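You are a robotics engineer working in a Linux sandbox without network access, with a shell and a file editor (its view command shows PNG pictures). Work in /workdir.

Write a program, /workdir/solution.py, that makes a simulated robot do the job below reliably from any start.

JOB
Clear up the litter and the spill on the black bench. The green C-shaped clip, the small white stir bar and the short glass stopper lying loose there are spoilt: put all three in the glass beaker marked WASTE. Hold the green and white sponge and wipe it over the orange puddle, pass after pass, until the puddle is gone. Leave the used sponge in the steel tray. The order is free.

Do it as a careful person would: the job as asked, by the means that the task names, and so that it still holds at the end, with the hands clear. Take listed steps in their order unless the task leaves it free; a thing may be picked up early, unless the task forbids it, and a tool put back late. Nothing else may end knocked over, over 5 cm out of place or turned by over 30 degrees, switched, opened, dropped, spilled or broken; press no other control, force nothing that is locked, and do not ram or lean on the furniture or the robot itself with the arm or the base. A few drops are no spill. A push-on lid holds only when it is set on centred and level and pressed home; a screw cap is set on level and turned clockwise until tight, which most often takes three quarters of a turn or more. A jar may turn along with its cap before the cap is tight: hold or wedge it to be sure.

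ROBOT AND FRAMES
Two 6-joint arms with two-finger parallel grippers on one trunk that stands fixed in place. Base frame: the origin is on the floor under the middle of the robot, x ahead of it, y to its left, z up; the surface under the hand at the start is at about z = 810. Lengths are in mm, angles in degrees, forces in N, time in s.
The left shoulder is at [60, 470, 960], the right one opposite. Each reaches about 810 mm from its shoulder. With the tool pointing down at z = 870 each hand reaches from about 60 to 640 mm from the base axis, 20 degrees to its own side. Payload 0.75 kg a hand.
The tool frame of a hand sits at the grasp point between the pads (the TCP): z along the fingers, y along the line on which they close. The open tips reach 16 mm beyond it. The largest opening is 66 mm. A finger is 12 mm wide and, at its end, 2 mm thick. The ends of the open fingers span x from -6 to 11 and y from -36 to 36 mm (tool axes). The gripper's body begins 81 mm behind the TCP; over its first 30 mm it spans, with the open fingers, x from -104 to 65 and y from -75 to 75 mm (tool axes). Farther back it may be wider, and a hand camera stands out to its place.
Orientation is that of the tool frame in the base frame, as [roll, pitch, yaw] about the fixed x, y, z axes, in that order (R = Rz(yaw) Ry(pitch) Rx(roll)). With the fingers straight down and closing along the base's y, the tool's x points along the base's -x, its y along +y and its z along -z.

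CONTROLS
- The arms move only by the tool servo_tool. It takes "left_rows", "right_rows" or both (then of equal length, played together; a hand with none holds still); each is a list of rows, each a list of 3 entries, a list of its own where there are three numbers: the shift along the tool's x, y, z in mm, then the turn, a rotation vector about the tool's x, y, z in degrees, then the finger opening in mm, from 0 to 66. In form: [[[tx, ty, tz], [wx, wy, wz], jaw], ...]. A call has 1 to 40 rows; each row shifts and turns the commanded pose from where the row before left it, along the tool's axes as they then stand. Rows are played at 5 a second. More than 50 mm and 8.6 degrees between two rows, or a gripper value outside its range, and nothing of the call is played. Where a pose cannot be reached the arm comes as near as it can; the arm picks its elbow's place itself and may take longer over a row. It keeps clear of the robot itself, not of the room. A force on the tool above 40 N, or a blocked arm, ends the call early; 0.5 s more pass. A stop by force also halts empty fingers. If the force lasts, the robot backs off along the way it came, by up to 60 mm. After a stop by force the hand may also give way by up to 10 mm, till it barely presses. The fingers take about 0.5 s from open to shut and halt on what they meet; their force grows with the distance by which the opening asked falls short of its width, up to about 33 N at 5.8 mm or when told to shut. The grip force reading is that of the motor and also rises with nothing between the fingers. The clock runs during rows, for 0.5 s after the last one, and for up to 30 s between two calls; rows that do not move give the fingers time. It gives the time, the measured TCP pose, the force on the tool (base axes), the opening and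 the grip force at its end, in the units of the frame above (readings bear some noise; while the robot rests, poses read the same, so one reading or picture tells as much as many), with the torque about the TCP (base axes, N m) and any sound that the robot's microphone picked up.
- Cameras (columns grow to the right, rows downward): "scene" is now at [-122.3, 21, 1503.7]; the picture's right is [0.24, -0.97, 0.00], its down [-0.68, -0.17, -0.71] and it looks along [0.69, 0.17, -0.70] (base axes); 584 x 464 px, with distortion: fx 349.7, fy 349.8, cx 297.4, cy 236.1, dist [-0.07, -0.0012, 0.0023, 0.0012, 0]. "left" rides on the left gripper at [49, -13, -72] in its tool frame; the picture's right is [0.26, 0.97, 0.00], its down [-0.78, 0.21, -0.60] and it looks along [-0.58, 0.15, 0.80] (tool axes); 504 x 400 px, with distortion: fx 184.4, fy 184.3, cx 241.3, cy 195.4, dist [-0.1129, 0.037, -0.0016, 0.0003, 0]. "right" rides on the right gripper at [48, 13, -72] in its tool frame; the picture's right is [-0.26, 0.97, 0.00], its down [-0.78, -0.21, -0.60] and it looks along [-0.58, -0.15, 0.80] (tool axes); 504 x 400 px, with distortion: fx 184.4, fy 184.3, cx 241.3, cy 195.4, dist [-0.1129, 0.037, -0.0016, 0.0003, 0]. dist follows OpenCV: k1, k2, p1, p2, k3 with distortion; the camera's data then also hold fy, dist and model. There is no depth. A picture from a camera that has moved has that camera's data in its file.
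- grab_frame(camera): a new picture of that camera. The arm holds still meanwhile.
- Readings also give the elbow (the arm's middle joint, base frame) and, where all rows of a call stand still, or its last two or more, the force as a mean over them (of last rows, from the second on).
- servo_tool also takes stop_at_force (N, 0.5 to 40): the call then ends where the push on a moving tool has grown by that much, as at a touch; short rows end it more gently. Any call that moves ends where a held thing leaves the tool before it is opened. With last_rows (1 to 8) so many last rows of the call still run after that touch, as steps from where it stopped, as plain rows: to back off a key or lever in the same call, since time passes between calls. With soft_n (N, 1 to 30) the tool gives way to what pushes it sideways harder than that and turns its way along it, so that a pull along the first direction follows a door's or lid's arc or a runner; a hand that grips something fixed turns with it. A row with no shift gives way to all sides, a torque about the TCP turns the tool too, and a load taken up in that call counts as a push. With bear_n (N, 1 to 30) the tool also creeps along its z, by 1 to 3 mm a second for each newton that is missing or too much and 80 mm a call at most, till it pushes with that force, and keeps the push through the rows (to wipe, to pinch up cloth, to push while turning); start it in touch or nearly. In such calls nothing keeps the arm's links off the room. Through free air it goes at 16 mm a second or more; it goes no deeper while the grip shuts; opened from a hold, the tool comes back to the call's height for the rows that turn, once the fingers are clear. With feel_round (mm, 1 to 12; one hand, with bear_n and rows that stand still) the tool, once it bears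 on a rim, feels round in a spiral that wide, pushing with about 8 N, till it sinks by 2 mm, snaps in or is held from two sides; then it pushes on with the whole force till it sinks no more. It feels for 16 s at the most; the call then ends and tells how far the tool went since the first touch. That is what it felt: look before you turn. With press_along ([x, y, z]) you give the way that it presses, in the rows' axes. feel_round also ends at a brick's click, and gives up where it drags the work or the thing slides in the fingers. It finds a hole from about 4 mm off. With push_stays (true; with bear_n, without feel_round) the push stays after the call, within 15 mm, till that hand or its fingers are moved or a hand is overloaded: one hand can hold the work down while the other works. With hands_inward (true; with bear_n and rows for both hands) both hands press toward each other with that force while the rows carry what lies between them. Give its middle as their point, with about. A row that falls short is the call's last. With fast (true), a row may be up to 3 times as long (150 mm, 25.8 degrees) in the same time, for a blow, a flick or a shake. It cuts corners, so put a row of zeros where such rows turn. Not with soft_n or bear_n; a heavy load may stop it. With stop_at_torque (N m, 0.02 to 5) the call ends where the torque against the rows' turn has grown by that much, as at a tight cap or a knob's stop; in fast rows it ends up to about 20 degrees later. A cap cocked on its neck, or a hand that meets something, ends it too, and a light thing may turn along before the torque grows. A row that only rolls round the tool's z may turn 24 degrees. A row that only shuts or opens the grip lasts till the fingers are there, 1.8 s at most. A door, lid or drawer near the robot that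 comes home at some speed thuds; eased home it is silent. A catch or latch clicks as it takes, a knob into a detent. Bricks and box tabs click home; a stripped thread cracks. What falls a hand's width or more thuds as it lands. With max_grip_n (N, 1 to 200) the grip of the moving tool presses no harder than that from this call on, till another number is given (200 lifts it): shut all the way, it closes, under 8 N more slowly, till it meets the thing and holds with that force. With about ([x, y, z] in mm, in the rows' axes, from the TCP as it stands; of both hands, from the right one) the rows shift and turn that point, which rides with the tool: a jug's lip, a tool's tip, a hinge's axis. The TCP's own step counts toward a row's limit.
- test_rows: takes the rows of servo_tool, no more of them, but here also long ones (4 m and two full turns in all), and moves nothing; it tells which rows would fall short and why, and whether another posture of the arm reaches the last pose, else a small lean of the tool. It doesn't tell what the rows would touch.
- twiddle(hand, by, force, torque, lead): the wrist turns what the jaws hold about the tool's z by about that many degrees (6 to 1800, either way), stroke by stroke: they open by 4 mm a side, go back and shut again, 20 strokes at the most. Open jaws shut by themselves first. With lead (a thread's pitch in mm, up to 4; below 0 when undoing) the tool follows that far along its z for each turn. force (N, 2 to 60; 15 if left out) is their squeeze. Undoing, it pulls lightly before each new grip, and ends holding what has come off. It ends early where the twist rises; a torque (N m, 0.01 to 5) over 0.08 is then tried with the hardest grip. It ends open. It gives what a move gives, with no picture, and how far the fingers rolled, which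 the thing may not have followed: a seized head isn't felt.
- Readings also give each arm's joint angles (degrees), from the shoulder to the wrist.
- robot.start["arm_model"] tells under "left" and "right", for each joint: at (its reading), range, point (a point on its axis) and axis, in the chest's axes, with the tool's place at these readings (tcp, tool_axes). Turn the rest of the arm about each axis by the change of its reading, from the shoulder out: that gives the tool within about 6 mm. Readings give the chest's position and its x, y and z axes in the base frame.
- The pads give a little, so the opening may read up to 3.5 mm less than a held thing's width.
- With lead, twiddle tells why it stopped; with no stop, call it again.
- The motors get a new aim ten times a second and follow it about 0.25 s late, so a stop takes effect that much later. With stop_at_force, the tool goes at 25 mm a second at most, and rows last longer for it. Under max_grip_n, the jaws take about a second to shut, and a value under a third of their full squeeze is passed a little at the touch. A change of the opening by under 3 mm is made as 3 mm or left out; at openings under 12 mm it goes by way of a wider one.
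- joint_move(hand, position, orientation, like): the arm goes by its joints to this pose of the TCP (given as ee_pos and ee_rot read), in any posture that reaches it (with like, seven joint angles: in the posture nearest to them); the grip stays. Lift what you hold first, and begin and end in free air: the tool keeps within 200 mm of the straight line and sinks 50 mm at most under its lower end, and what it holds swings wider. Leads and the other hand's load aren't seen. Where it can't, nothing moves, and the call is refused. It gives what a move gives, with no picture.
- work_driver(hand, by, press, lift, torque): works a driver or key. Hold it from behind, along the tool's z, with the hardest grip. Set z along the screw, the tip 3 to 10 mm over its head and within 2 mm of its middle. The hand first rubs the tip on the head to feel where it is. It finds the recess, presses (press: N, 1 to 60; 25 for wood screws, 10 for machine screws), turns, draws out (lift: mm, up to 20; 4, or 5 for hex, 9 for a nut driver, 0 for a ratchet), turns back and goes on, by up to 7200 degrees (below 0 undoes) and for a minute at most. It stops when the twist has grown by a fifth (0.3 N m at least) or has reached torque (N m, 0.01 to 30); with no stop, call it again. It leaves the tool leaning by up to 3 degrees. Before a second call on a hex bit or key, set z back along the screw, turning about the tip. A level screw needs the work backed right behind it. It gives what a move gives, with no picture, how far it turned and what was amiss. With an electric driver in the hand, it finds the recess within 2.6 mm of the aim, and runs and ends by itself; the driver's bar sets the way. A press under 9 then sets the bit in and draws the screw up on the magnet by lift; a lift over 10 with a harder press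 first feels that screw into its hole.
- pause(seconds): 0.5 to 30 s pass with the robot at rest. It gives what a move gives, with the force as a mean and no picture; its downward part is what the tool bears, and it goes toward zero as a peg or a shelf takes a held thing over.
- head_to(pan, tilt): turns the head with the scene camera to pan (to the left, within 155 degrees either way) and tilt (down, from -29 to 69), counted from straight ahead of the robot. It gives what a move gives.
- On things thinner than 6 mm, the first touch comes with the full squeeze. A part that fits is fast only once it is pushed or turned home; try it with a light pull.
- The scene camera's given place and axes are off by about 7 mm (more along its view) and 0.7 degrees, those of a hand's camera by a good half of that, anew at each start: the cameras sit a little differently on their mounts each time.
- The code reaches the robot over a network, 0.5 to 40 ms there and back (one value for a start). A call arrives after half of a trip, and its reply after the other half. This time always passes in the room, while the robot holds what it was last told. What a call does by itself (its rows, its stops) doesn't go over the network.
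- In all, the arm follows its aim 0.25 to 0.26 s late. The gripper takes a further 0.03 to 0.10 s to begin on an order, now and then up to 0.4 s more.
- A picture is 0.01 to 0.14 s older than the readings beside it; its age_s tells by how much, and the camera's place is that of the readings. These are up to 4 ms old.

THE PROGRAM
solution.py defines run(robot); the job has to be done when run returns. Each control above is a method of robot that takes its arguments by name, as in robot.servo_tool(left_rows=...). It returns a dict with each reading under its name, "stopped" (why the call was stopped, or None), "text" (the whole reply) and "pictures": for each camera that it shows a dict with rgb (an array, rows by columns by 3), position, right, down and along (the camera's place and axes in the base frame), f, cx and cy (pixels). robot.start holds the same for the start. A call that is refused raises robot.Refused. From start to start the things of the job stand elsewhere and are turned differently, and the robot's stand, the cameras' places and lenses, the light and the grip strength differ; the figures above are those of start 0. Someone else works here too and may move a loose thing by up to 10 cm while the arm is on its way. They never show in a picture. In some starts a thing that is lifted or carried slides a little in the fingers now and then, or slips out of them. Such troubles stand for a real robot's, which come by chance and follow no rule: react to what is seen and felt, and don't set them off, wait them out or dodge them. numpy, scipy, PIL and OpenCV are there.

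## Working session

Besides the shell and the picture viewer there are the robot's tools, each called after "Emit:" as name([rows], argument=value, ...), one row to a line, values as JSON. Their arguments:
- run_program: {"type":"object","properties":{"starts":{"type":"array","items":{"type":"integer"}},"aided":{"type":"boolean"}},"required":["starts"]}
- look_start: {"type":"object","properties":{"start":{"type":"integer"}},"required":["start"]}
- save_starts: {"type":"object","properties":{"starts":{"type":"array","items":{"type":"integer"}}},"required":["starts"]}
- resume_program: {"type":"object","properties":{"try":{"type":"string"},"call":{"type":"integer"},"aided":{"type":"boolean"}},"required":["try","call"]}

Start 0 reads:
t: 0.0
left_ee_pos: [329.4, 259.1, 1103.5]
left_ee_rot: [179.6, -0.3, -180.0]
left_force: [0.5, 0.0, -0.8]
left_torque: [-0.03, 0.03, -0.01]
left_width: 65.9
left_finger_force: 0.0
left_joint angles: [38.1, -2.4, 0.0, 84.6, -0.1, 98.4, 38.0]
left_elbow: [97.0, 441.0, 1262.0]
right_ee_pos: [300.1, -470.2, 1158.3]
right_ee_rot: [-179.9, -0.4, -179.8]
right_force: [0.6, -0.2, -0.6]
right_torque: [0.03, -0.01, -0.01]
right_width: 65.9
right_finger_force: 0.0
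right_joint angles: [0.1, -19.3, 0.0, 90.8, -0.1, 108.9, -0.2]
right_elbow: [17.1, -470.0, 1263.0]
chest position: [-0.1, -0.1, 960.1]
chest axes: [[1.0, 0.0, 0.0], [0.0, 1.0, 0.0], [0.0, 0.0, 1.0]]
head pan, tilt: [13.9, 44.8]
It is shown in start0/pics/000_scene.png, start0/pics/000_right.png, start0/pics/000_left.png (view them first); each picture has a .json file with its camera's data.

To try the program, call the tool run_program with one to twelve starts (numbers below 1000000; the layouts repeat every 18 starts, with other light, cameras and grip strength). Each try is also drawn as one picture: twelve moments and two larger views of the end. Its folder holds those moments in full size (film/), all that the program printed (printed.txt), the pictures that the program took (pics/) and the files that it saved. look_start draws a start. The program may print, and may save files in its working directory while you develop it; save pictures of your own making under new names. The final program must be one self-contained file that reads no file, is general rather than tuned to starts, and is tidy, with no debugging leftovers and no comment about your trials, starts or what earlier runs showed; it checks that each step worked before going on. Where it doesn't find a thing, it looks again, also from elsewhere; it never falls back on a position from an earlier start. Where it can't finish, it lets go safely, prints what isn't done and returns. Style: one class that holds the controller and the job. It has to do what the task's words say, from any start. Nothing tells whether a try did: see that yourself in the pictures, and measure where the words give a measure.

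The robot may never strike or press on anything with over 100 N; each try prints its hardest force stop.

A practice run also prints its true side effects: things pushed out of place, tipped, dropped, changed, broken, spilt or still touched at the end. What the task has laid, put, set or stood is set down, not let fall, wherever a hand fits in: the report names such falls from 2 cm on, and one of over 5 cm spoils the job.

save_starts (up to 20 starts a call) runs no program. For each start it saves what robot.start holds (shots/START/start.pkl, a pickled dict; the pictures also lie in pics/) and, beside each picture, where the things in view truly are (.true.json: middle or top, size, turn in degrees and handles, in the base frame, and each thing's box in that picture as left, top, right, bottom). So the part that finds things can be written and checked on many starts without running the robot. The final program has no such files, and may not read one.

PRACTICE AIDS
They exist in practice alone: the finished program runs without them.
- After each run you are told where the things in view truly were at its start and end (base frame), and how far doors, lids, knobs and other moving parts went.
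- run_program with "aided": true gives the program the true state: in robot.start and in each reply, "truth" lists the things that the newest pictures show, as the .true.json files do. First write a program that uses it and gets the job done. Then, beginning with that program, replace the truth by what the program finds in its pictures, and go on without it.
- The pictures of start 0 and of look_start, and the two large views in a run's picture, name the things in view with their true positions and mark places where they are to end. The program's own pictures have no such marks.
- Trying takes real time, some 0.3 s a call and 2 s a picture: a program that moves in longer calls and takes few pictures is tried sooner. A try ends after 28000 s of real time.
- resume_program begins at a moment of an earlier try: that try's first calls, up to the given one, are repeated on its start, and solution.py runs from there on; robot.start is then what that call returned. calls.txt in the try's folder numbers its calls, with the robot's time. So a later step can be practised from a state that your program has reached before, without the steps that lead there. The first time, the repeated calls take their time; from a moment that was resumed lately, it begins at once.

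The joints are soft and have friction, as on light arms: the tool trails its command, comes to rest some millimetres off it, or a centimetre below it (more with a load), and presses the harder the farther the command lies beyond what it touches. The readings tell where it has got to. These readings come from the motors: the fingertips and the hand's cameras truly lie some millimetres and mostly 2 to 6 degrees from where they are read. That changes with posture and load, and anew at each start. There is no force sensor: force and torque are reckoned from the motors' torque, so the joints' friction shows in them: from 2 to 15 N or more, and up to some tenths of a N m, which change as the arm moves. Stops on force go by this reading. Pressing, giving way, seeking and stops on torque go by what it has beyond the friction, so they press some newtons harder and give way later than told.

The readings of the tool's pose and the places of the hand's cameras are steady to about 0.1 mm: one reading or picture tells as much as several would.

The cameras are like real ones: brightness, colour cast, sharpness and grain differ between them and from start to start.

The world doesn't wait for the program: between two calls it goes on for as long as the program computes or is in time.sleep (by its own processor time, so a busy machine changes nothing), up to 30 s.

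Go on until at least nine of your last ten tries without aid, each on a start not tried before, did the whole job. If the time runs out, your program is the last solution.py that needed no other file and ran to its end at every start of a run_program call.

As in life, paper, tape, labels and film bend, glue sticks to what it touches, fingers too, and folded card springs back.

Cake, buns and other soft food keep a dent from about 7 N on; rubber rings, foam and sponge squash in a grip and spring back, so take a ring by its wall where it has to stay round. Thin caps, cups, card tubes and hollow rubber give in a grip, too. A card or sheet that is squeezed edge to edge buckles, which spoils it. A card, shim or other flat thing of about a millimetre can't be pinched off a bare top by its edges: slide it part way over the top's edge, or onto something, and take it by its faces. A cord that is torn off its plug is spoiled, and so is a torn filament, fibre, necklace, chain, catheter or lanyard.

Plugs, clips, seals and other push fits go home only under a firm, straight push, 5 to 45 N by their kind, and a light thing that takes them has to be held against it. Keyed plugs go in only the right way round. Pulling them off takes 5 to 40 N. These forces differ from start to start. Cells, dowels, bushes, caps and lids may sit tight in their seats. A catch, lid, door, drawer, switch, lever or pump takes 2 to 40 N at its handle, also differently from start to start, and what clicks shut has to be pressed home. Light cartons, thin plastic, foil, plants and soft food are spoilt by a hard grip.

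```bash
cd /workdir; ls -laR . | head -50; cat start0/pics/*.json; nproc; free -g; python3 -c "import cv2, numpy, scipy; print(cv2.__version__, numpy.__version__, scipy.__version__)"; pip list 2>/dev/null
```

```text
.:
total 16
drwxr-xr-x  4 agent agent 4096 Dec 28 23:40 .
drwxr-xr-x 22 root  root  4096 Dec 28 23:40 ..
drwxr-xr-x  2 agent agent 4096 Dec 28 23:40 pics
drwxr-xr-x  3 agent agent 4096 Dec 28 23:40 start0

./pics:
total 8
drwxr-xr-x 2 agent agent 4096 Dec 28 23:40 .
drwxr-xr-x 4 agent agent 4096 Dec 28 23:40 ..

./start0:
total 12
drwxr-xr-x 3 agent agent 4096 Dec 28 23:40 .
drwxr-xr-x 4 agent agent 4096 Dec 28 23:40 ..
drwxr-xr-x 2 agent agent 4096 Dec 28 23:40 pics

./start0/pics:
total 968
drwxr-xr-x 2 agent agent   4096 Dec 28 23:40 .
drwxr-xr-x 3 agent agent   4096 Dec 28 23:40 ..
-rw-r--r-- 1 agent agent    273 Jan  1  1970 000_left.json
-rw-r--r-- 1 agent agent 279796 Jan  1  1970 000_left.png
-rw-r--r-- 1 agent agent    277 Jan  1  1970 000_right.json
-rw-r--r-- 1 agent agent 313984 Jan  1  1970 000_right.png
-rw-r--r-- 1 agent agent    272 Jan  1  1970 000_scene.json
-rw-r--r-- 1 agent agent 370513 Jan  1  1970 000_scene.png
{"position": [281.6, 245.4, 1176.1], "right": [-0.2569, 0.9664, 0.009], "down": [0.7785, 0.2014, 0.5943], "along": [0.5726, 0.1597, -0.8041], "f": 184.4, "cx": 241.3, "cy": 195.4, "fy": 184.3, "dist": [-0.1129, 0.037, -0.0016, 0.0003, 0], "model": "radial", "age_s": 0.114}{"position": [251.7, -456.9, 1230.6], "right": [0.2523, 0.9676, -0.0028], "down": [0.7798, -0.2017, 0.5926], "along": [0.5728, -0.1517, -0.8056], "f": 184.4, "cx": 241.3, "cy": 195.4, "fy": 184.3, "dist": [-0.1129, 0.037, -0.0016, 0.0003, 0], "model": "radial", "age_s": 0.117}{"position": [-122.3, 21.0, 1503.7], "right": [0.2411, -0.9705, 0.0], "down": [-0.6833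, -0.1697, -0.7102], "along": [0.6892, 0.1712, -0.704], "f": 349.7, "cx": 297.4, "cy": 236.1, "fy": 349.8, "dist": [-0.07, -0.0012, 0.0023, 0.0012, 0], "model": "radial", "age_s": 0.102}2
               total        used        free      shared  buff/cache   available
Mem:               3           0           3           0           0           3
Swap:              0           0           0
4.12.0 2.3.5 1.16.1
```

View /workdir/start0/pics/000_scene.png

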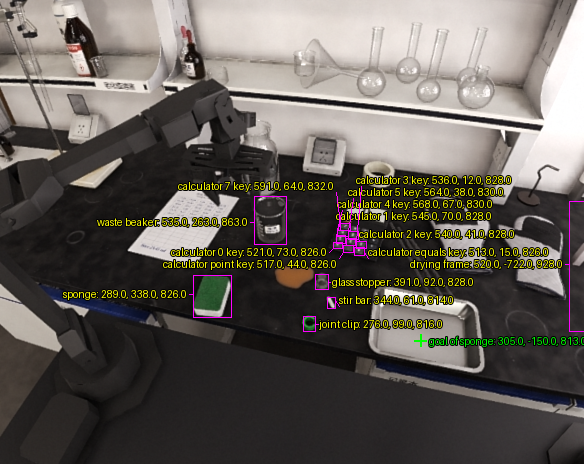

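View /workdir/start0/pics/000_left.png

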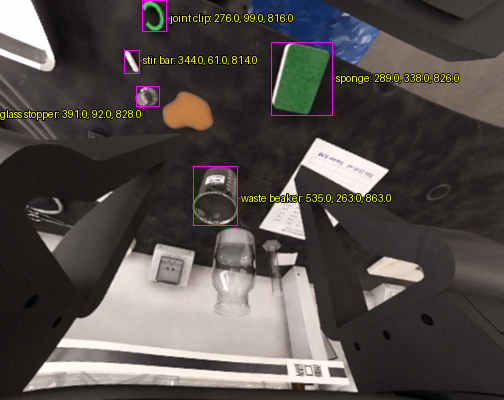

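View /workdir/start0/pics/000_right.png

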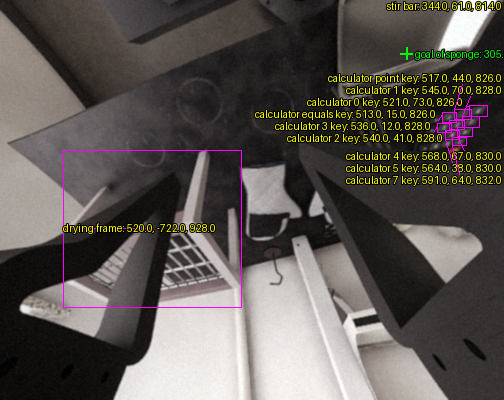

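Emit:
save_starts(starts=[0,1,2,3,4,5,6,7,8,9,10,11,12,13,14,15,16,17])

```text
shots/0: start.pkl, pics/000_scene.true.json, pics/000_right.true.json, pics/000_left.true.json
shots/1: start.pkl, pics/000_scene.true.json, pics/000_right.true.json, pics/000_left.true.json
shots/2: start.pkl, pics/000_scene.true.json, pics/000_right.true.json, pics/000_left.true.json
shots/3: start.pkl, pics/000_scene.true.json, pics/000_right.true.json, pics/000_left.true.json
shots/4: start.pkl, pics/000_scene.true.json, pics/000_right.true.json, pics/000_left.true.json
shots/5: start.pkl, pics/000_scene.true.json, pics/000_right.true.json, pics/000_left.true.json
shots/6: start.pkl, pics/000_scene.true.json, pics/000_right.true.json, pics/000_left.true.json
shots/7: start.pkl, pics/000_scene.true.json, pics/000_right.true.json, pics/000_left.true.json
shots/8: start.pkl, pics/000_scene.true.json, pics/000_right.true.json, pics/000_left.true.json
shots/9: start.pkl, pics/000_scene.true.json, pics/000_right.true.json, pics/000_left.true.json
shots/10: start.pkl, pics/000_scene.true.json, pics/000_right.true.json, pics/000_left.true.json
shots/11: start.pkl, pics/000_scene.true.json, pics/000_right.true.json, pics/000_left.true.json
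shots/12: start.pkl, pics/000_scene.true.json, pics/000_right.true.json, pics/000_left.true.json
shots/13: start.pkl, pics/000_scene.true.json, pics/000_right.true.json, pics/000_left.true.json
shots/14: start.pkl, pics/000_scene.true.json, pics/000_right.true.json, pics/000_left.true.json
shots/15: start.pkl, pics/000_scene.true.json, pics/000_right.true.json, pics/000_left.true.json
shots/16: start.pkl, pics/000_scene.true.json, pics/000_right.true.json, pics/000_left.true.json
shots/17: start.pkl, pics/000_scene.true.json, pics/000_right.true.json, pics/000_left.true.json
```

```bash
cd /workdir; ls shots/0 shots/0/pics; cat shots/0/pics/000_scene.true.json; echo; python3 -c "
import pickle
s=pickle.load(open('shots/0/start.pkl','rb'))
for k,v in s.items():
    if k=='pictures':
        for c,p in v.items():
            print(c,{a:(b if a!='rgb' else b.shape) for a,b in p.items()})
    else: print(k,':',v)
"
```

```text
shots/0:
pics
start.pkl

shots/0/pics:
000_left.json
000_left.png
000_left.true.json
000_right.json
000_right.png
000_right.true.json
000_scene.json
000_scene.png
000_scene.true.json
{"time_s": 0.0, "things": [{"name": "joint clip", "centre": [276.0, 99.0, 816.0], "size": [28.0, 30.0, 12.0], "yaw": -74.0, "tilt": 0, "foot_top_z": [810.0, 822.0], "box": [303, 316, 315, 331]}, {"name": "waste beaker", "centre": [535.0, 263.0, 863.0], "size": [86.0, 82.0, 106.0], "yaw": -123.0, "tilt": 0, "foot_top_z": [810.0, 916.0], "box": [254, 196, 286, 244]}, {"name": "stir bar", "centre": [344.0, 61.0, 814.0], "size": [30.0, 8.0, 8.0], "yaw": -145.0, "tilt": 0, "foot_top_z": [810.0, 818.0], "box": [327, 297, 335, 308]}, {"name": "glass stopper", "centre": [391.0, 92.0, 828.0], "size": [32.0, 32.0, 36.0], "yaw": 96.0, "tilt": 0, "foot_top_z": [810.0, 846.0], "box":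 [315, 274, 328, 289]}, {"name": "sponge", "centre": [289.0, 338.0, 826.0], "corners": [[337.0, 314.0, 827.0], [330.0, 373.0, 813.0], [241.0, 362.0, 813.0], [248.0, 303.0, 813.0]], "top_z": 842.0, "box": [193, 275, 231, 317]}, {"name": "steel tray", "top": [305.0, -150.0, 813.0], "size": [170.0, 110.0], "yaw": -90.0}, {"name": "drying frame", "centre": [520.0, -722.0, 928.0], "size": [320.0, 220.0, 236.0], "yaw": -90.0, "tilt": 0, "foot_top_z": [810.0, 1046.0], "box": [569, 201, 615, 331]}, {"name": "calculator 0 key", "centre": [521.0, 73.0, 826.0], "handles": [[521.0, 73.0, 826.0]], "moves": "slides", "axis": [0.09, -0.01, -1.0], "now": -0.0, "shut_open": [0.0, 2.0], "box": [333, 242, 342, 248]}, {"name": "calculator 1 key", "centre": [545.0, 70.0, 828.0], "handles": [[545.0, 70.0, 828.0]], "moves": "slides", "axis": [0.09, -0.01, -1.0], "now": -0.0, "shut_open": [0.0, 2.0], "box": [336, 235, 345, 243]}, {"name": "calculator point key", "centre": [517.0, 44.0, 826.0], "handles": [[517.0, 44.0, 826.0]], "moves": "slides", "axis": [0.09, -0.01, -1.0], "now": -0.0, "shut_open": [0.0, 2.0], "box": [343, 245, 353, 252]}, {"name": "calculator 2 key", "centre": [540.0, 41.0, 828.0], "handles": [[540.0, 41.0, 828.0]], "moves": "slides", "axis": [0.09, -0.01, -1.0], "now": -0.0, "shut_open": [0.0, 2.0], "box": [346, 238, 355, 245]}, {"name": "calculator 4 key", "centre": [568.0, 67.0, 830.0], "handles": [[568.0, 67.0, 830.0]], "moves": "slides", "axis": [0.09, -0.01, -1.0], "now": -0.0, "shut_open": [0.0, 2.0], "box": [337, 230, 348, 236]}, {"name": "calculator equals key", "centre": [513.0, 15.0, 826.0], "handles": [[513.0, 15.0, 826.0]], "moves": "slides", "axis": [0.09, -0.01, -1.0], "now": -0.0, "shut_open": [0.0, 2.0], "box": [354, 247, 364, 255]}, {"name": "calculator 5 key",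 "centre": [564.0, 38.0, 830.0], "handles": [[564.0, 38.0, 830.0]], "moves": "slides", "axis": [0.09, -0.01, -1.0], "now": -0.0, "shut_open": [0.0, 2.0], "box": [348, 231, 358, 239]}, {"name": "calculator 3 key", "centre": [536.0, 12.0, 828.0], "handles": [[536.0, 12.0, 828.0]], "moves": "slides", "axis": [0.09, -0.01, -1.0], "now": -0.0, "shut_open": [0.0, 2.0], "box": [356, 241, 366, 248]}, {"name": "calculator 7 key", "centre": [591.0, 64.0, 832.0], "handles": [[591.0, 64.0, 832.0]], "moves": "slides", "axis": [0.09, -0.01, -1.0], "now": -0.0, "shut_open": [0.0, 2.0], "box": [340, 223, 350, 230]}]}
stopped : None
text : t: 0.0
left_ee_pos: [329.4, 259.1, 1103.5]
left_ee_rot: [179.6, -0.3, -180.0]
left_force: [0.5, 0.0, -0.8]
left_torque: [-0.03, 0.03, -0.01]
left_width: 65.9
left_finger_force: 0.0
left_joint angles: [38.1, -2.4, 0.0, 84.6, -0.1, 98.4, 38.0]
left_elbow: [97.0, 441.0, 1262.0]
right_ee_pos: [300.1, -470.2, 1158.3]
right_ee_rot: [-179.9, -0.4, -179.8]
right_force: [0.6, -0.2, -0.6]
right_torque: [0.03, -0.01, -0.01]
right_width: 65.9
right_finger_force: 0.0
right_joint angles: [0.1, -19.3, 0.0, 90.8, -0.1, 108.9, -0.2]
right_elbow: [17.1, -470.0, 1263.0]
chest position: [-0.1, -0.1, 960.1]
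chest axes: [[1.0, 0.0, 0.0], [0.0, 1.0, 0.0], [0.0, 0.0, 1.0]]
head pan, tilt: [13.9, 44.8]
t : 0.0
left_ee_pos : [329.4, 259.1, 1103.5]
left_ee_rot : [179.6, -0.3, -180.0]
left_force : [0.5, 0.0, -0.8]
left_torque : [-0.03, 0.03, -0.01]
left_width : 65.9
left_finger_force : 0.0
left_joint angles : [38.1, -2.4, 0.0, 84.6, -0.1, 98.4, 38.0]
left_elbow : [97.0, 441.0, 1262.0]
right_ee_pos : [300.1, -470.2, 1158.3]
right_ee_rot : [-179.9, -0.4, -179.8]
right_force : [0.6, -0.2, -0.6]
right_torque : [0.03, -0.01, -0.01]
right_width : 65.9
right_finger_force : 0.0
right_joint angles : [0.1, -19.3, 0.0, 90.8, -0.1, 108.9, -0.2]
right_elbow : [17.1, -470.0, 1263.0]
chest position : [-0.1, -0.1, 960.1]
chest axes : [[1.0, 0.0, 0.0], [0.0, 1.0, 0.0], [0.0, 0.0, 1.0]]
head pan, tilt : [13.9, 44.8]
scene {'position': array([-122.3,   21. , 1503.7]), 'right': array([ 0.2411, -0.9705,  0.    ]), 'down': array([-0.6833, -0.1697, -0.7102]), 'along': array([ 0.6892,  0.1712, -0.704 ]), 'f': 349.7, 'cx': 297.4, 'cy': 236.1, 'fy': 349.8, 'dist': array([-0.07  , -0.0012,  0.0023,  0.0012,  0.    ]), 'model': 'radial', 'age_s': 0.102, 'rgb': (464, 584, 3)}
right {'position': array([ 251.7, -456.9, 1230.6]), 'right': array([ 0.2523,  0.9676, -0.0028]), 'down': array([ 0.7798, -0.2017,  0.5926]), 'along': array([ 0.5728, -0.1517, -0.8056]), 'f': 184.4, 'cx': 241.3, 'cy': 195.4, 'fy': 184.3, 'dist': array([-0.1129,  0.037 , -0.0016,  0.0003,  0.    ]), 'model': 'radial', 'age_s': 0.117, 'rgb': (400, 504, 3)}
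left {'position': array([ 281.6,  245.4, 1176.1]), 'right': array([-0.2569,  0.9664,  0.009 ]), 'down': array([0.7785, 0.2014, 0.5943]), 'along': array([ 0.5726,  0.1597, -0.8041]), 'f': 184.4, 'cx': 241.3, 'cy': 195.4, 'fy': 184.3, 'dist': array([-0.1129,  0.037 , -0.0016,  0.0003,  0.    ]), 'model': 'radial', 'age_s': 0.114, 'rgb': (400, 504, 3)}
arm_model : {'left': {'at': [38.12, -2.44, 0.0, 84.59, -0.07, 98.4, 38.03], 'range': [[-175.0, 175.0], [-104.0, 70.0], [0.0, 0.0], [2.0, 178.0], [-175.0, 175.0], [-105.0, 126.0], [-175.0, 175.0]], 'point': [[60.0, 470.0, -48.0], [60.0, 470.0, 0.0], [60.0, 470.0, 0.0], [96.8, 441.2, 302.3], [252.6, 318.9, 329.6], [330.6, 257.7, 343.2], [329.9, 258.4, 238.5]], 'axis': [[0.0, 0.0, -1.0], [0.6173, 0.7868, 0.0], [0.0, 0.0, 0.0], [0.6173, 0.7868, 0.0], [-0.7794, 0.6115, -0.1365], [0.6171, 0.7869, 0.0012], [0.0068, -0.0069, 1.0]], 'slides': [False, False, False, False, False, False, False], 'tcp': [329.3, 259.1, 143.5], 'tool_axes': [[-1.0, 0.0005, 0.006], [0.0005, 1.0, 0.0069], [-0.006, 0.0069, -1.0]]}, 'right': {'at': [0.06, -19.3, 0.0, 90.79, -0.13, 108.93, -0.18], 'range': [[-175.0, 175.0], [-104.0, 70.0], [0.0, 0.0], [2.0, 178.0], [-175.0, 175.0], [-105.0, 126.0], [-175.0, 175.0]], 'point': [[60.0, -470.0, -48.1], [60.0, -470.0, 0.0], [60.0, -470.0, 0.0], [17.0, -470.0, 302.8], [206.7, -469.9, 366.3], [301.5, -469.8, 398.1], [300.7, -470.0, 293.3]], 'axis': [[0.0, 0.0, 1.0], [-0.001, 1.0, 0.0], [0.0, 0.0, 0.0], [-0.001, 1.0, 0.0], [0.9482, 0.0009, 0.3175], [-0.0002, 1.0, -0.0022], [-0.0073, -0.0022, -1.0]], 'slides': [False, False, False, False, False, False, False], 'tcp': [300.1, -470.2, 198.3], 'tool_axes': [[-1.0, -0.0026, 0.0065], [-0.0026, 1.0, -0.0022], [-0.0065, -0.0022, -1.0]]}}
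```

```bash
cd /workdir; cat > tools_sum.py <<'E'
import json,pickle,glob,sys
for s in range(18):
    d={}
    for c in ['scene','left','right']:
        for t in json.load(open(f'shots/{s}/pics/000_{c}.true.json'))['things']:
            d[t['name']]=t
    st=pickle.load(open(f'shots/{s}/start.pkl','rb'))
    print('==',s,st['left_ee_pos'],st['right_ee_pos'],st['head pan, tilt'], st['scene']['position'] if 'scene' in st else '', st['chest position'])
    for n,t in d.items():
        if 'calculator' in n and '5' not in n: continue
        print('   ',n,{k:v for k,v in t.items() if k not in('name','box','handles','moves','axis','now','shut_open')})
E
python3 tools_sum.py
```

```text
== 0 [329.4, 259.1, 1103.5] [300.1, -470.2, 1158.3] [13.9, 44.8]  [-0.1, -0.1, 960.1]
    joint clip {'centre': [276.0, 99.0, 816.0], 'size': [28.0, 30.0, 12.0], 'yaw': -74.0, 'tilt': 0, 'foot_top_z': [810.0, 822.0]}
    waste beaker {'centre': [535.0, 263.0, 863.0], 'size': [86.0, 82.0, 106.0], 'yaw': -123.0, 'tilt': 0, 'foot_top_z': [810.0, 916.0]}
    stir bar {'centre': [344.0, 61.0, 814.0], 'size': [30.0, 8.0, 8.0], 'yaw': -145.0, 'tilt': 0, 'foot_top_z': [810.0, 818.0]}
    glass stopper {'centre': [391.0, 92.0, 828.0], 'size': [32.0, 32.0, 36.0], 'yaw': 96.0, 'tilt': 0, 'foot_top_z': [810.0, 846.0]}
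    sponge {'centre': [289.0, 338.0, 826.0], 'corners': [[337.0, 314.0, 827.0], [330.0, 373.0, 813.0], [241.0, 362.0, 813.0], [248.0, 303.0, 813.0]], 'top_z': 842.0}
    steel tray {'top': [305.0, -150.0, 813.0], 'size': [170.0, 110.0], 'yaw': -90.0}
    drying frame {'centre': [520.0, -722.0, 928.0], 'size': [320.0, 220.0, 236.0], 'yaw': -90.0, 'tilt': 0, 'foot_top_z': [810.0, 1046.0]}
    calculator 5 key {'centre': [564.0, 38.0, 830.0]}
== 1 [373.6, 300.0, 1103.2] [300.4, -469.6, 1158.0] [-3.7, 50.8]  [-0.1, 0.1, 960.0]
    joint clip {'centre': [323.0, 141.0, 816.0], 'size': [28.0, 30.0, 12.0], 'yaw': -177.0, 'tilt': 0, 'foot_top_z': [810.0, 822.0]}
    waste beaker {'centre': [440.0, 337.0, 863.0], 'size': [86.0, 82.0, 106.0], 'yaw': 144.0, 'tilt': 0, 'foot_top_z': [810.0, 916.0]}
    stir bar {'centre': [277.0, 87.0, 814.0], 'size': [30.0, 8.0, 8.0], 'yaw': 111.0, 'tilt': 0, 'foot_top_z': [810.0, 818.0]}
    glass stopper {'centre': [428.0, 9.0, 828.0], 'size': [32.0, 32.0, 36.0], 'yaw': -29.0, 'tilt': 0, 'foot_top_z': [810.0, 846.0]}
    sponge {'centre': [265.0, 291.0, 826.0], 'corners': [[302.0, 330.0, 813.0], [243.0, 340.0, 827.0], [228.0, 252.0, 839.0], [287.0, 242.0, 813.0]], 'top_z': 842.0}
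    steel tray {'top': [305.0, -150.0, 813.0], 'size': [170.0, 110.0], 'yaw': -90.0}
    drying frame {'centre': [520.0, -722.0, 928.0], 'size': [320.0, 220.0, 236.0], 'yaw': -90.0, 'tilt': 0, 'foot_top_z': [810.0, 1046.0]}
    record sheet {'centre': [525.0, 525.0, 810.0], 'corners': [[679.0, 622.0, 810.0], [382.0, 638.0, 810.0], [371.0, 428.0, 810.0], [668.0, 412.0, 810.0]], 'top_z': 811.0, 'own_corners': [[382.0, 638.0, 810.0], [371.0, 428.0, 810.0], [668.0, 412.0, 810.0], [679.0, 622.0, 810.0]], 'lies_open': 1.0}
    wide-mouth bottle {'centre': [740.0, 360.0, 917.0], 'size': [120.0, 116.0, 215.0], 'yaw': -130.0, 'tilt': 0, 'foot_top_z': [810.0, 1025.0]}
    crystallising dish {'centre': [765.0, 468.0, 1156.0], 'size': [56.0, 56.0, 36.0], 'yaw': -153.0, 'tilt': 0, 'foot_top_z': [1138.0, 1174.0]}
== 2 [405.2, 401.9, 1103.5] [300.5, -469.9, 1158.3] [2.4, 42.0]  [-0.1, -0.3, 959.9]
    joint clip {'centre': [296.0, 166.0, 816.0], 'size': [28.0, 30.0, 12.0], 'yaw': 41.0, 'tilt': 0, 'foot_top_z': [810.0, 822.0]}
    waste beaker {'centre': [575.0, 268.0, 863.0], 'size': [86.0, 82.0, 106.0], 'yaw': -98.0, 'tilt': 0, 'foot_top_z': [810.0, 916.0]}
    stir bar {'centre': [385.0, 122.0, 814.0], 'size': [30.0, 8.0, 8.0], 'yaw': 126.0, 'tilt': 0, 'foot_top_z': [810.0, 818.0]}
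    glass stopper {'centre': [345.0, 53.0, 828.0], 'size': [32.0, 32.0, 36.0], 'yaw': -156.0, 'tilt': 0, 'foot_top_z': [810.0, 846.0]}
    sponge {'centre': [275.0, 258.0, 826.0], 'corners': [[316.0, 223.0, 813.0], [292.0, 309.0, 827.0], [234.0, 293.0, 813.0], [258.0, 207.0, 813.0]], 'top_z': 842.0}
    steel tray {'top': [305.0, -100.0, 813.0], 'size': [170.0, 110.0], 'yaw': -90.0}
    drying frame {'centre': [520.0, -672.0, 928.0], 'size': [320.0, 220.0, 236.0], 'yaw': -90.0, 'tilt': 0, 'foot_top_z': [810.0, 1046.0]}
    record sheet {'centre': [525.0, 575.0, 810.0], 'corners': [[679.0, 672.0, 810.0], [382.0, 688.0, 810.0], [371.0, 478.0, 810.0], [668.0, 462.0, 810.0]], 'top_z': 811.0, 'own_corners': [[382.0, 688.0, 810.0], [371.0, 478.0, 810.0], [668.0, 462.0, 810.0], [679.0, 672.0, 810.0]], 'lies_open': 1.0}
    crystallising dish {'centre': [765.0, 518.0, 1156.0], 'size': [56.0, 56.0, 36.0], 'yaw': -153.0, 'tilt': 0, 'foot_top_z': [1138.0, 1174.0]}
    wide-mouth bottle {'centre': [740.0, 410.0, 917.0], 'size': [120.0, 116.0, 215.0], 'yaw': -130.0, 'tilt': 0, 'foot_top_z': [810.0, 1025.0]}
    measuring cylinder {'centre': [735.0, 532.0, 890.0], 'size': [61.0, 53.0, 160.0], 'yaw': -130.0, 'tilt': 0, 'foot_top_z': [810.0, 970.0]}
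== 3 [318.9, 270.7, 1137.0] [288.6, -29.4, 1101.4] [17.7, 47.8]  [0.1, -0.3, 960.2]
    joint clip {'centre': [406.0, 120.0, 816.0], 'size': [28.0, 30.0, 12.0], 'yaw': -49.0, 'tilt': 0, 'foot_top_z': [810.0, 822.0]}
    waste beaker {'centre': [412.0, 356.0, 863.0], 'size': [86.0, 82.0, 106.0], 'yaw': 179.0, 'tilt': 0, 'foot_top_z': [810.0, 916.0]}
    stir bar {'centre': [382.0, 48.0, 814.0], 'size': [30.0, 8.0, 8.0], 'yaw': 78.0, 'tilt': 0, 'foot_top_z': [810.0, 818.0]}
    glass stopper {'centre': [266.0, 63.0, 828.0], 'size': [32.0, 32.0, 36.0], 'yaw': 14.0, 'tilt': 0, 'foot_top_z': [810.0, 846.0]}
    sponge {'centre': [282.0, 221.0, 826.0], 'corners': [[334.0, 208.0, 839.0], [314.0, 264.0, 827.0], [230.0, 234.0, 813.0], [250.0, 178.0, 827.0]], 'top_z': 842.0}
    steel tray {'centre': [305.0, -100.0, 831.0], 'size': [220.0, 160.0, 42.0], 'yaw': -90.0, 'tilt': 0, 'foot_top_z': [810.0, 852.0]}
    glass rod {'centre': [520.0, -75.0, 813.0], 'size': [300.0, 7.0, 7.0], 'yaw': -156.0, 'tilt': 0, 'foot_top_z': [810.0, 817.0]}
== 4 [268.3, 321.3, 1165.1] [300.6, -469.4, 1158.7] [2.1, 44.7]  [-0.1, -0.1, 960.0]
    joint clip {'centre': [311.0, 181.0, 816.0], 'size': [28.0, 30.0, 12.0], 'yaw': 32.0, 'tilt': 0, 'foot_top_z': [810.0, 822.0]}
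    waste beaker {'centre': [552.0, 287.0, 863.0], 'size': [86.0, 82.0, 106.0], 'yaw': 89.0, 'tilt': 0, 'foot_top_z': [810.0, 916.0]}
    stir bar {'centre': [361.0, 93.0, 814.0], 'size': [30.0, 8.0, 8.0], 'yaw': -29.0, 'tilt': 0, 'foot_top_z': [810.0, 818.0]}
    glass stopper {'centre': [273.0, 65.0, 828.0], 'size': [32.0, 32.0, 36.0], 'yaw': 42.0, 'tilt': 0, 'foot_top_z': [810.0, 846.0]}
    sponge {'centre': [272.0, 339.0, 826.0], 'corners': [[319.0, 365.0, 813.0], [230.0, 373.0, 813.0], [225.0, 313.0, 839.0], [314.0, 305.0, 827.0]], 'top_z': 842.0}
    steel tray {'top': [305.0, -100.0, 813.0], 'size': [170.0, 110.0], 'yaw': -90.0}
    drying frame {'centre': [520.0, -672.0, 928.0], 'size': [320.0, 220.0, 236.0], 'yaw': -90.0, 'tilt': 0, 'foot_top_z': [810.0, 1046.0]}
== 5 [362.7, 395.2, 1134.1] [288.1, -35.4, 1101.6] [1.8, 53.0]  [-0.1, -0.0, 960.0]
    joint clip {'centre': [302.0, 129.0, 816.0], 'size': [28.0, 30.0, 12.0], 'yaw': 57.0, 'tilt': 0, 'foot_top_z': [810.0, 822.0]}
    waste beaker {'centre': [424.0, 312.0, 863.0], 'size': [86.0, 82.0, 106.0], 'yaw': -42.0, 'tilt': 0, 'foot_top_z': [810.0, 916.0]}
    stir bar {'centre': [367.0, 54.0, 814.0], 'size': [30.0, 8.0, 8.0], 'yaw': 67.0, 'tilt': 0, 'foot_top_z': [810.0, 818.0]}
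    glass stopper {'centre': [266.0, 71.0, 828.0], 'size': [32.0, 32.0, 36.0], 'yaw': 35.0, 'tilt': 0, 'foot_top_z': [810.0, 846.0]}
    sponge {'centre': [276.0, 299.0, 826.0], 'corners': [[329.0, 306.0, 839.0], [290.0, 351.0, 813.0], [223.0, 292.0, 813.0], [262.0, 247.0, 827.0]], 'top_z': 842.0}
    steel tray {'centre': [305.0, -150.0, 831.0], 'size': [220.0, 160.0, 42.0], 'yaw': -90.0, 'tilt': 0, 'foot_top_z': [810.0, 852.0]}
    glass rod {'centre': [520.0, -125.0, 813.0], 'size': [300.0, 7.0, 7.0], 'yaw': -156.0, 'tilt': 0, 'foot_top_z': [810.0, 817.0]}
== 6 [325.1, 383.4, 1103.9] [300.3, -470.6, 1158.4] [4.6, 42.5]  [0.3, 0.3, 960.0]
    joint clip {'centre': [306.0, 59.0, 816.0], 'size': [28.0, 30.0, 12.0], 'yaw': -98.0, 'tilt': 0, 'foot_top_z': [810.0, 822.0]}
    waste beaker {'centre': [551.0, 279.0, 863.0], 'size': [86.0, 82.0, 106.0], 'yaw': -156.0, 'tilt': 0, 'foot_top_z': [810.0, 916.0]}
    stir bar {'centre': [263.0, 127.0, 814.0], 'size': [30.0, 8.0, 8.0], 'yaw': 149.0, 'tilt': 0, 'foot_top_z': [810.0, 818.0]}
    glass stopper {'centre': [321.0, 123.0, 828.0], 'size': [32.0, 32.0, 36.0], 'yaw': 87.0, 'tilt': 0, 'foot_top_z': [810.0, 846.0]}
    sponge {'centre': [333.0, 347.0, 826.0], 'corners': [[382.0, 325.0, 813.0], [372.0, 384.0, 813.0], [284.0, 369.0, 827.0], [294.0, 310.0, 813.0]], 'top_z': 842.0}
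    steel tray {'top': [305.0, -150.0, 813.0], 'size': [170.0, 110.0], 'yaw': -90.0}
    drying frame {'centre': [520.0, -722.0, 928.0], 'size': [320.0, 220.0, 236.0], 'yaw': -90.0, 'tilt': 0, 'foot_top_z': [810.0, 1046.0]}
    record sheet {'centre': [525.0, 525.0, 810.0], 'corners': [[679.0, 622.0, 810.0], [382.0, 638.0, 810.0], [371.0, 428.0, 810.0], [668.0, 412.0, 810.0]], 'top_z': 811.0, 'own_corners': [[382.0, 638.0, 810.0], [371.0, 428.0, 810.0], [668.0, 412.0, 810.0], [679.0, 622.0, 810.0]], 'lies_open': 1.0}
    crystallising dish {'centre': [765.0, 468.0, 1156.0], 'size': [56.0, 56.0, 36.0], 'yaw': -153.0, 'tilt': 0, 'foot_top_z': [1138.0, 1174.0]}
== 7 [300.8, 291.0, 1132.5] [300.2, -470.2, 1158.1] [16.5, 55.7]  [0.0, 0.0, 959.8]
    joint clip {'centre': [253.0, 229.0, 816.0], 'size': [28.0, 30.0, 12.0], 'yaw': 1.0, 'tilt': 0, 'foot_top_z': [810.0, 822.0]}
    waste beaker {'centre': [497.0, 290.0, 863.0], 'size': [86.0, 82.0, 106.0], 'yaw': 85.0, 'tilt': 0, 'foot_top_z': [810.0, 916.0]}
    stir bar {'centre': [307.0, 174.0, 814.0], 'size': [30.0, 8.0, 8.0], 'yaw': 3.0, 'tilt': 0, 'foot_top_z': [810.0, 818.0]}
    glass stopper {'centre': [308.0, 2.0, 828.0], 'size': [32.0, 32.0, 36.0], 'yaw': 132.0, 'tilt': 0, 'foot_top_z': [810.0, 846.0]}
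    sponge {'centre': [301.0, 345.0, 826.0], 'corners': [[352.0, 361.0, 827.0], [267.0, 386.0, 839.0], [250.0, 329.0, 827.0], [335.0, 304.0, 813.0]], 'top_z': 842.0}
    steel tray {'top': [305.0, -150.0, 813.0], 'size': [170.0, 110.0], 'yaw': -90.0}
    drying frame {'centre': [520.0, -722.0, 928.0], 'size': [320.0, 220.0, 236.0], 'yaw': -90.0, 'tilt': 0, 'foot_top_z': [810.0, 1046.0]}
== 8 [275.2, 223.4, 1144.5] [300.5, -470.6, 1158.5] [15.9, 44.7]  [-0.2, 0.0, 960.1]
    joint clip {'centre': [294.0, 90.0, 816.0], 'size': [28.0, 30.0, 12.0], 'yaw': -147.0, 'tilt': 0, 'foot_top_z': [810.0, 822.0]}
    waste beaker {'centre': [573.0, 211.0, 863.0], 'size': [86.0, 82.0, 106.0], 'yaw': -140.0, 'tilt': 0, 'foot_top_z': [810.0, 916.0]}
    stir bar {'centre': [324.0, 144.0, 814.0], 'size': [30.0, 8.0, 8.0], 'yaw': -69.0, 'tilt': 0, 'foot_top_z': [810.0, 818.0]}
    glass stopper {'centre': [425.0, 72.0, 828.0], 'size': [32.0, 32.0, 36.0], 'yaw': -33.0, 'tilt': 0, 'foot_top_z': [810.0, 846.0]}
    sponge {'centre': [361.0, 319.0, 826.0], 'corners': [[411.0, 340.0, 839.0], [361.0, 373.0, 813.0], [311.0, 298.0, 813.0], [361.0, 265.0, 813.0]], 'top_z': 842.0}
    steel tray {'top': [305.0, -150.0, 813.0], 'size': [170.0, 110.0], 'yaw': -90.0}
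    drying frame {'centre': [520.0, -722.0, 928.0], 'size': [320.0, 220.0, 236.0], 'yaw': -90.0, 'tilt': 0, 'foot_top_z': [810.0, 1046.0]}
== 9 [313.0, 278.3, 1162.2] [300.5, -470.0, 1158.1] [20.6, 49.7]  [0.1, 0.0, 960.0]
    joint clip {'centre': [304.0, 208.0, 816.0], 'size': [28.0, 30.0, 12.0], 'yaw': 69.0, 'tilt': 0, 'foot_top_z': [810.0, 822.0]}
    waste beaker {'centre': [605.0, 268.0, 863.0], 'size': [86.0, 82.0, 106.0], 'yaw': -18.0, 'tilt': 0, 'foot_top_z': [810.0, 916.0]}
    stir bar {'centre': [371.0, 134.0, 814.0], 'size': [30.0, 8.0, 8.0], 'yaw': 126.0, 'tilt': 0, 'foot_top_z': [810.0, 818.0]}
    glass stopper {'centre': [452.0, 83.0, 828.0], 'size': [32.0, 32.0, 36.0], 'yaw': -117.0, 'tilt': 0, 'foot_top_z': [810.0, 846.0]}
    sponge {'centre': [344.0, 408.0, 826.0], 'corners': [[393.0, 385.0, 813.0], [384.0, 444.0, 827.0], [295.0, 431.0, 839.0], [304.0, 372.0, 813.0]], 'top_z': 842.0}
    steel tray {'top': [355.0, -100.0, 813.0], 'size': [170.0, 110.0], 'yaw': -90.0}
    drying frame {'centre': [570.0, -672.0, 928.0], 'size': [320.0, 220.0, 236.0], 'yaw': -90.0, 'tilt': 0, 'foot_top_z': [810.0, 1046.0]}
== 10 [315.1, 427.5, 1103.8] [300.6, -469.6, 1158.1] [11.2, 53.0]  [0.1, 0.1, 959.9]
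    joint clip {'centre': [268.0, 251.0, 816.0], 'size': [28.0, 30.0, 12.0], 'yaw': -167.0, 'tilt': 0, 'foot_top_z': [810.0, 822.0]}
    waste beaker {'centre': [560.0, 305.0, 863.0], 'size': [86.0, 82.0, 106.0], 'yaw': 52.0, 'tilt': 0, 'foot_top_z': [810.0, 916.0]}
    stir bar {'centre': [347.0, 69.0, 814.0], 'size': [30.0, 8.0, 8.0], 'yaw': 31.0, 'tilt': 0, 'foot_top_z': [810.0, 818.0]}
    glass stopper {'centre': [253.0, 183.0, 828.0], 'size': [32.0, 32.0, 36.0], 'yaw': 180.0, 'tilt': 0, 'foot_top_z': [810.0, 846.0]}
    sponge {'centre': [336.0, 375.0, 826.0], 'corners': [[382.0, 346.0, 813.0], [380.0, 406.0, 813.0], [291.0, 404.0, 827.0], [292.0, 344.0, 813.0]], 'top_z': 842.0}
    steel tray {'top': [305.0, -100.0, 813.0], 'size': [170.0, 110.0], 'yaw': -90.0}
    drying frame {'centre': [520.0, -672.0, 928.0], 'size': [320.0, 220.0, 236.0], 'yaw': -90.0, 'tilt': 0, 'foot_top_z': [810.0, 1046.0]}
    record sheet {'centre': [525.0, 575.0, 810.0], 'corners': [[679.0, 672.0, 810.0], [382.0, 688.0, 810.0], [371.0, 478.0, 810.0], [668.0, 462.0, 810.0]], 'top_z': 811.0, 'own_corners': [[382.0, 688.0, 810.0], [371.0, 478.0, 810.0], [668.0, 462.0, 810.0], [679.0, 672.0, 810.0]], 'lies_open': 1.0}
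== 11 [279.0, 344.9, 1158.6] [300.7, -469.8, 1158.1] [7.8, 50.2]  [-0.1, -0.1, 960.1]
    joint clip {'centre': [329.0, 332.0, 816.0], 'size': [28.0, 30.0, 12.0], 'yaw': 60.0, 'tilt': 0, 'foot_top_z': [810.0, 822.0]}
    waste beaker {'centre': [597.0, 244.0, 863.0], 'size': [86.0, 82.0, 106.0], 'yaw': -37.0, 'tilt': 0, 'foot_top_z': [810.0, 916.0]}
    stir bar {'centre': [417.0, 132.0, 814.0], 'size': [30.0, 8.0, 8.0], 'yaw': -3.0, 'tilt': 0, 'foot_top_z': [810.0, 818.0]}
    glass stopper {'centre': [343.0, 65.0, 828.0], 'size': [32.0, 32.0, 36.0], 'yaw': 137.0, 'tilt': 0, 'foot_top_z': [810.0, 846.0]}
    sponge {'centre': [459.0, 360.0, 826.0], 'corners': [[506.0, 386.0, 813.0], [417.0, 394.0, 827.0], [412.0, 334.0, 813.0], [501.0, 326.0, 813.0]], 'top_z': 842.0}
    steel tray {'top': [355.0, -100.0, 813.0], 'size': [170.0, 110.0], 'yaw': -90.0}
    drying frame {'centre': [570.0, -672.0, 928.0], 'size': [320.0, 220.0, 236.0], 'yaw': -90.0, 'tilt': 0, 'foot_top_z': [810.0, 1046.0]}
== 12 [390.1, 372.6, 1103.2] [300.4, -470.4, 1158.1] [-1.6, 59.4]  [0.2, 0.1, 959.9]
    joint clip {'centre': [252.0, 106.0, 816.0], 'size': [28.0, 30.0, 12.0], 'yaw': -178.0, 'tilt': 0, 'foot_top_z': [810.0, 822.0]}
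    waste beaker {'centre': [513.0, 273.0, 863.0], 'size': [86.0, 82.0, 106.0], 'yaw': 147.0, 'tilt': 0, 'foot_top_z': [810.0, 916.0]}
    stir bar {'centre': [325.0, 166.0, 814.0], 'size': [30.0, 8.0, 8.0], 'yaw': 150.0, 'tilt': 0, 'foot_top_z': [810.0, 818.0]}
    glass stopper {'centre': [275.0, 29.0, 828.0], 'size': [32.0, 32.0, 36.0], 'yaw': 176.0, 'tilt': 0, 'foot_top_z': [810.0, 846.0]}
    sponge {'centre': [310.0, 327.0, 826.0], 'corners': [[341.0, 283.0, 813.0], [339.0, 373.0, 813.0], [279.0, 371.0, 813.0], [281.0, 282.0, 827.0]], 'top_z': 842.0}
    steel tray {'top': [305.0, -150.0, 813.0], 'size': [170.0, 110.0], 'yaw': -90.0}
    record sheet {'centre': [525.0, 525.0, 810.0], 'corners': [[679.0, 622.0, 810.0], [382.0, 638.0, 810.0], [371.0, 428.0, 810.0], [668.0, 412.0, 810.0]], 'top_z': 811.0, 'own_corners': [[382.0, 638.0, 810.0], [371.0, 428.0, 810.0], [668.0, 412.0, 810.0], [679.0, 622.0, 810.0]], 'lies_open': 1.0}
    drying frame {'centre': [520.0, -722.0, 928.0], 'size': [320.0, 220.0, 236.0], 'yaw': -90.0, 'tilt': 0, 'foot_top_z': [810.0, 1046.0]}
    crystallising dish {'centre': [765.0, 468.0, 1156.0], 'size': [56.0, 56.0, 36.0], 'yaw': -153.0, 'tilt': 0, 'foot_top_z': [1138.0, 1174.0]}
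    wide-mouth bottle {'centre': [740.0, 360.0, 917.0], 'size': [120.0, 116.0, 215.0], 'yaw': -130.0, 'tilt': 0, 'foot_top_z': [810.0, 1025.0]}
    measuring cylinder {'centre': [735.0, 482.0, 890.0], 'size': [61.0, 53.0, 160.0], 'yaw': -130.0, 'tilt': 0, 'foot_top_z': [810.0, 970.0]}
    dropping bottle {'centre': [793.0, 548.0, 1182.0], 'size': [53.0, 53.0, 88.0], 'yaw': -139.0, 'tilt': 0, 'foot_top_z': [1138.0, 1226.0]}
== 13 [409.7, 390.9, 1103.0] [288.6, -31.6, 1101.5] [12.8, 50.2]  [-0.1, 0.1, 960.0]
    joint clip {'centre': [315.0, 107.0, 816.0], 'size': [28.0, 30.0, 12.0], 'yaw': 94.0, 'tilt': 0, 'foot_top_z': [810.0, 822.0]}
    waste beaker {'centre': [494.0, 256.0, 863.0], 'size': [86.0, 82.0, 106.0], 'yaw': 99.0, 'tilt': 0, 'foot_top_z': [810.0, 916.0]}
    stir bar {'centre': [405.0, 79.0, 814.0], 'size': [30.0, 8.0, 8.0], 'yaw': 168.0, 'tilt': 0, 'foot_top_z': [810.0, 818.0]}
    glass stopper {'centre': [259.0, 77.0, 828.0], 'size': [32.0, 32.0, 36.0], 'yaw': 91.0, 'tilt': 0, 'foot_top_z': [810.0, 846.0]}
    sponge {'centre': [294.0, 209.0, 826.0], 'corners': [[328.0, 251.0, 813.0], [269.0, 256.0, 813.0], [260.0, 167.0, 827.0], [320.0, 161.0, 813.0]], 'top_z': 842.0}
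    steel tray {'centre': [305.0, -150.0, 831.0], 'size': [220.0, 160.0, 42.0], 'yaw': -90.0, 'tilt': 0, 'foot_top_z': [810.0, 852.0]}
    record sheet {'centre': [525.0, 525.0, 810.0], 'corners': [[679.0, 622.0, 810.0], [382.0, 638.0, 810.0], [371.0, 428.0, 810.0], [668.0, 412.0, 810.0]], 'top_z': 811.0, 'own_corners': [[382.0, 638.0, 810.0], [371.0, 428.0, 810.0], [668.0, 412.0, 810.0], [679.0, 622.0, 810.0]], 'lies_open': 1.0}
    crystallising dish {'centre': [765.0, 467.0, 1156.0], 'size': [56.0, 56.0, 36.0], 'yaw': -153.0, 'tilt': 0, 'foot_top_z': [1138.0, 1174.0]}
== 14 [310.3, 319.2, 1141.7] [300.4, -470.1, 1158.5] [-2.1, 52.0]  [0.1, 0.0, 960.1]
    joint clip {'centre': [278.0, 258.0, 816.0], 'size': [28.0, 30.0, 12.0], 'yaw': 111.0, 'tilt': 0, 'foot_top_z': [810.0, 822.0]}
    waste beaker {'centre': [480.0, 337.0, 863.0], 'size': [86.0, 82.0, 106.0], 'yaw': 31.0, 'tilt': 0, 'foot_top_z': [810.0, 916.0]}
    stir bar {'centre': [273.0, 178.0, 814.0], 'size': [30.0, 8.0, 8.0], 'yaw': -22.0, 'tilt': 0, 'foot_top_z': [810.0, 818.0]}
    glass stopper {'centre': [425.0, 69.0, 828.0], 'size': [32.0, 32.0, 36.0], 'yaw': 150.0, 'tilt': 0, 'foot_top_z': [810.0, 846.0]}
    sponge {'centre': [341.0, 342.0, 826.0], 'corners': [[394.0, 354.0, 813.0], [310.0, 386.0, 839.0], [288.0, 330.0, 813.0], [372.0, 298.0, 813.0]], 'top_z': 842.0}
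    steel tray {'top': [305.0, -100.0, 813.0], 'size': [170.0, 110.0], 'yaw': -90.0}
    drying frame {'centre': [520.0, -672.0, 928.0], 'size': [320.0, 220.0, 236.0], 'yaw': -90.0, 'tilt': 0, 'foot_top_z': [810.0, 1046.0]}
== 15 [325.8, 263.5, 1103.7] [300.3, -470.3, 1158.4] [-2.7, 53.9]  [-0.1, -0.1, 960.0]
    joint clip {'centre': [288.0, 101.0, 816.0], 'size': [28.0, 30.0, 12.0], 'yaw': 158.0, 'tilt': 0, 'foot_top_z': [810.0, 822.0]}
    waste beaker {'centre': [591.0, 349.0, 863.0], 'size': [86.0, 82.0, 106.0], 'yaw': 6.0, 'tilt': 0, 'foot_top_z': [810.0, 916.0]}
    stir bar {'centre': [377.0, 23.0, 814.0], 'size': [30.0, 8.0, 8.0], 'yaw': -90.0, 'tilt': 0, 'foot_top_z': [810.0, 818.0]}
    glass stopper {'centre': [395.0, 81.0, 828.0], 'size': [32.0, 32.0, 36.0], 'yaw': 37.0, 'tilt': 0, 'foot_top_z': [810.0, 846.0]}
    sponge {'centre': [293.0, 267.0, 826.0], 'corners': [[326.0, 309.0, 813.0], [267.0, 314.0, 827.0], [260.0, 225.0, 839.0], [319.0, 220.0, 827.0]], 'top_z': 842.0}
    steel tray {'top': [305.0, -150.0, 813.0], 'size': [170.0, 110.0], 'yaw': -90.0}
    drying frame {'centre': [520.0, -722.0, 928.0], 'size': [320.0, 220.0, 236.0], 'yaw': -90.0, 'tilt': 0, 'foot_top_z': [810.0, 1046.0]}
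    calculator 5 key {'centre': [564.0, 38.0, 830.0]}
== 16 [328.6, 259.1, 1104.0] [300.5, -470.3, 1158.7] [11.8, 48.6]  [0.0, -0.0, 960.0]
    joint clip {'centre': [324.0, 237.0, 816.0], 'size': [28.0, 30.0, 12.0], 'yaw': -160.0, 'tilt': 0, 'foot_top_z': [810.0, 822.0]}
    waste beaker {'centre': [579.0, 238.0, 863.0], 'size': [86.0, 82.0, 106.0], 'yaw': 1.0, 'tilt': 0, 'foot_top_z': [810.0, 916.0]}
    stir bar {'centre': [417.0, 29.0, 814.0], 'size': [30.0, 8.0, 8.0], 'yaw': 134.0, 'tilt': 0, 'foot_top_z': [810.0, 818.0]}
    glass stopper {'centre': [322.0, 11.0, 828.0], 'size': [32.0, 32.0, 36.0], 'yaw': 58.0, 'tilt': 0, 'foot_top_z': [810.0, 846.0]}
    sponge {'centre': [418.0, 298.0, 826.0], 'corners': [[464.0, 326.0, 813.0], [375.0, 330.0, 827.0], [372.0, 270.0, 813.0], [461.0, 266.0, 813.0]], 'top_z': 842.0}
    steel tray {'top': [305.0, -150.0, 813.0], 'size': [170.0, 110.0], 'yaw': -90.0}
    drying frame {'centre': [520.0, -722.0, 928.0], 'size': [320.0, 220.0, 236.0], 'yaw': -90.0, 'tilt': 0, 'foot_top_z': [810.0, 1046.0]}
    calculator 5 key {'centre': [564.0, 38.0, 830.0]}
== 17 [378.9, 427.9, 1137.8] [300.5, -469.6, 1158.1] [20.7, 55.4]  [-0.0, 0.0, 959.9]
    joint clip {'centre': [267.0, 120.0, 816.0], 'size': [28.0, 30.0, 12.0], 'yaw': 157.0, 'tilt': 0, 'foot_top_z': [810.0, 822.0]}
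    waste beaker {'centre': [485.0, 392.0, 863.0], 'size': [86.0, 82.0, 106.0], 'yaw': -98.0, 'tilt': 0, 'foot_top_z': [810.0, 916.0]}
    stir bar {'centre': [426.0, 35.0, 814.0], 'size': [30.0, 8.0, 8.0], 'yaw': -133.0, 'tilt': 0, 'foot_top_z': [810.0, 818.0]}
    glass stopper {'centre': [277.0, 52.0, 828.0], 'size': [32.0, 32.0, 36.0], 'yaw': 98.0, 'tilt': 0, 'foot_top_z': [810.0, 846.0]}
    sponge {'centre': [288.0, 400.0, 826.0], 'corners': [[318.0, 355.0, 813.0], [318.0, 445.0, 813.0], [258.0, 445.0, 813.0], [258.0, 355.0, 827.0]], 'top_z': 842.0}
    steel tray {'top': [305.0, -100.0, 813.0], 'size': [170.0, 110.0], 'yaw': -90.0}
    drying frame {'centre': [520.0, -672.0, 928.0], 'size': [320.0, 220.0, 236.0], 'yaw': -90.0, 'tilt': 0, 'foot_top_z': [810.0, 1046.0]}
    record sheet {'centre': [525.0, 575.0, 810.0], 'corners': [[679.0, 672.0, 810.0], [382.0, 688.0, 810.0], [371.0, 478.0, 810.0], [668.0, 462.0, 810.0]], 'top_z': 811.0, 'own_corners': [[382.0, 688.0, 810.0], [371.0, 478.0, 810.0], [668.0, 462.0, 810.0], [679.0, 672.0, 810.0]], 'lies_open': 1.0}
    crystallising dish {'centre': [765.0, 518.0, 1156.0], 'size': [56.0, 56.0, 36.0], 'yaw': -153.0, 'tilt': 0, 'foot_top_z': [1138.0, 1174.0]}
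    wide-mouth bottle {'centre': [740.0, 410.0, 917.0], 'size': [120.0, 116.0, 215.0], 'yaw': -130.0, 'tilt': 0, 'foot_top_z': [810.0, 1025.0]}
    dropping bottle {'centre': [793.0, 598.0, 1182.0], 'size': [53.0, 53.0, 88.0], 'yaw': -139.0, 'tilt': 0, 'foot_top_z': [1138.0, 1226.0]}
```

```bash
cd /workdir; mkdir -p my; python3 -c "
from PIL import Image
for k in range(3):
    W=Image.new('RGB',(584*3,464*2))
    for i in range(6):
        W.paste(Image.open(f'shots/{k*6+i}/pics/000_scene.png'),((i%3)*584,(i//3)*464))
    W.save(f'my/scenes{k}.png')
"
```

```text
(no output)
```

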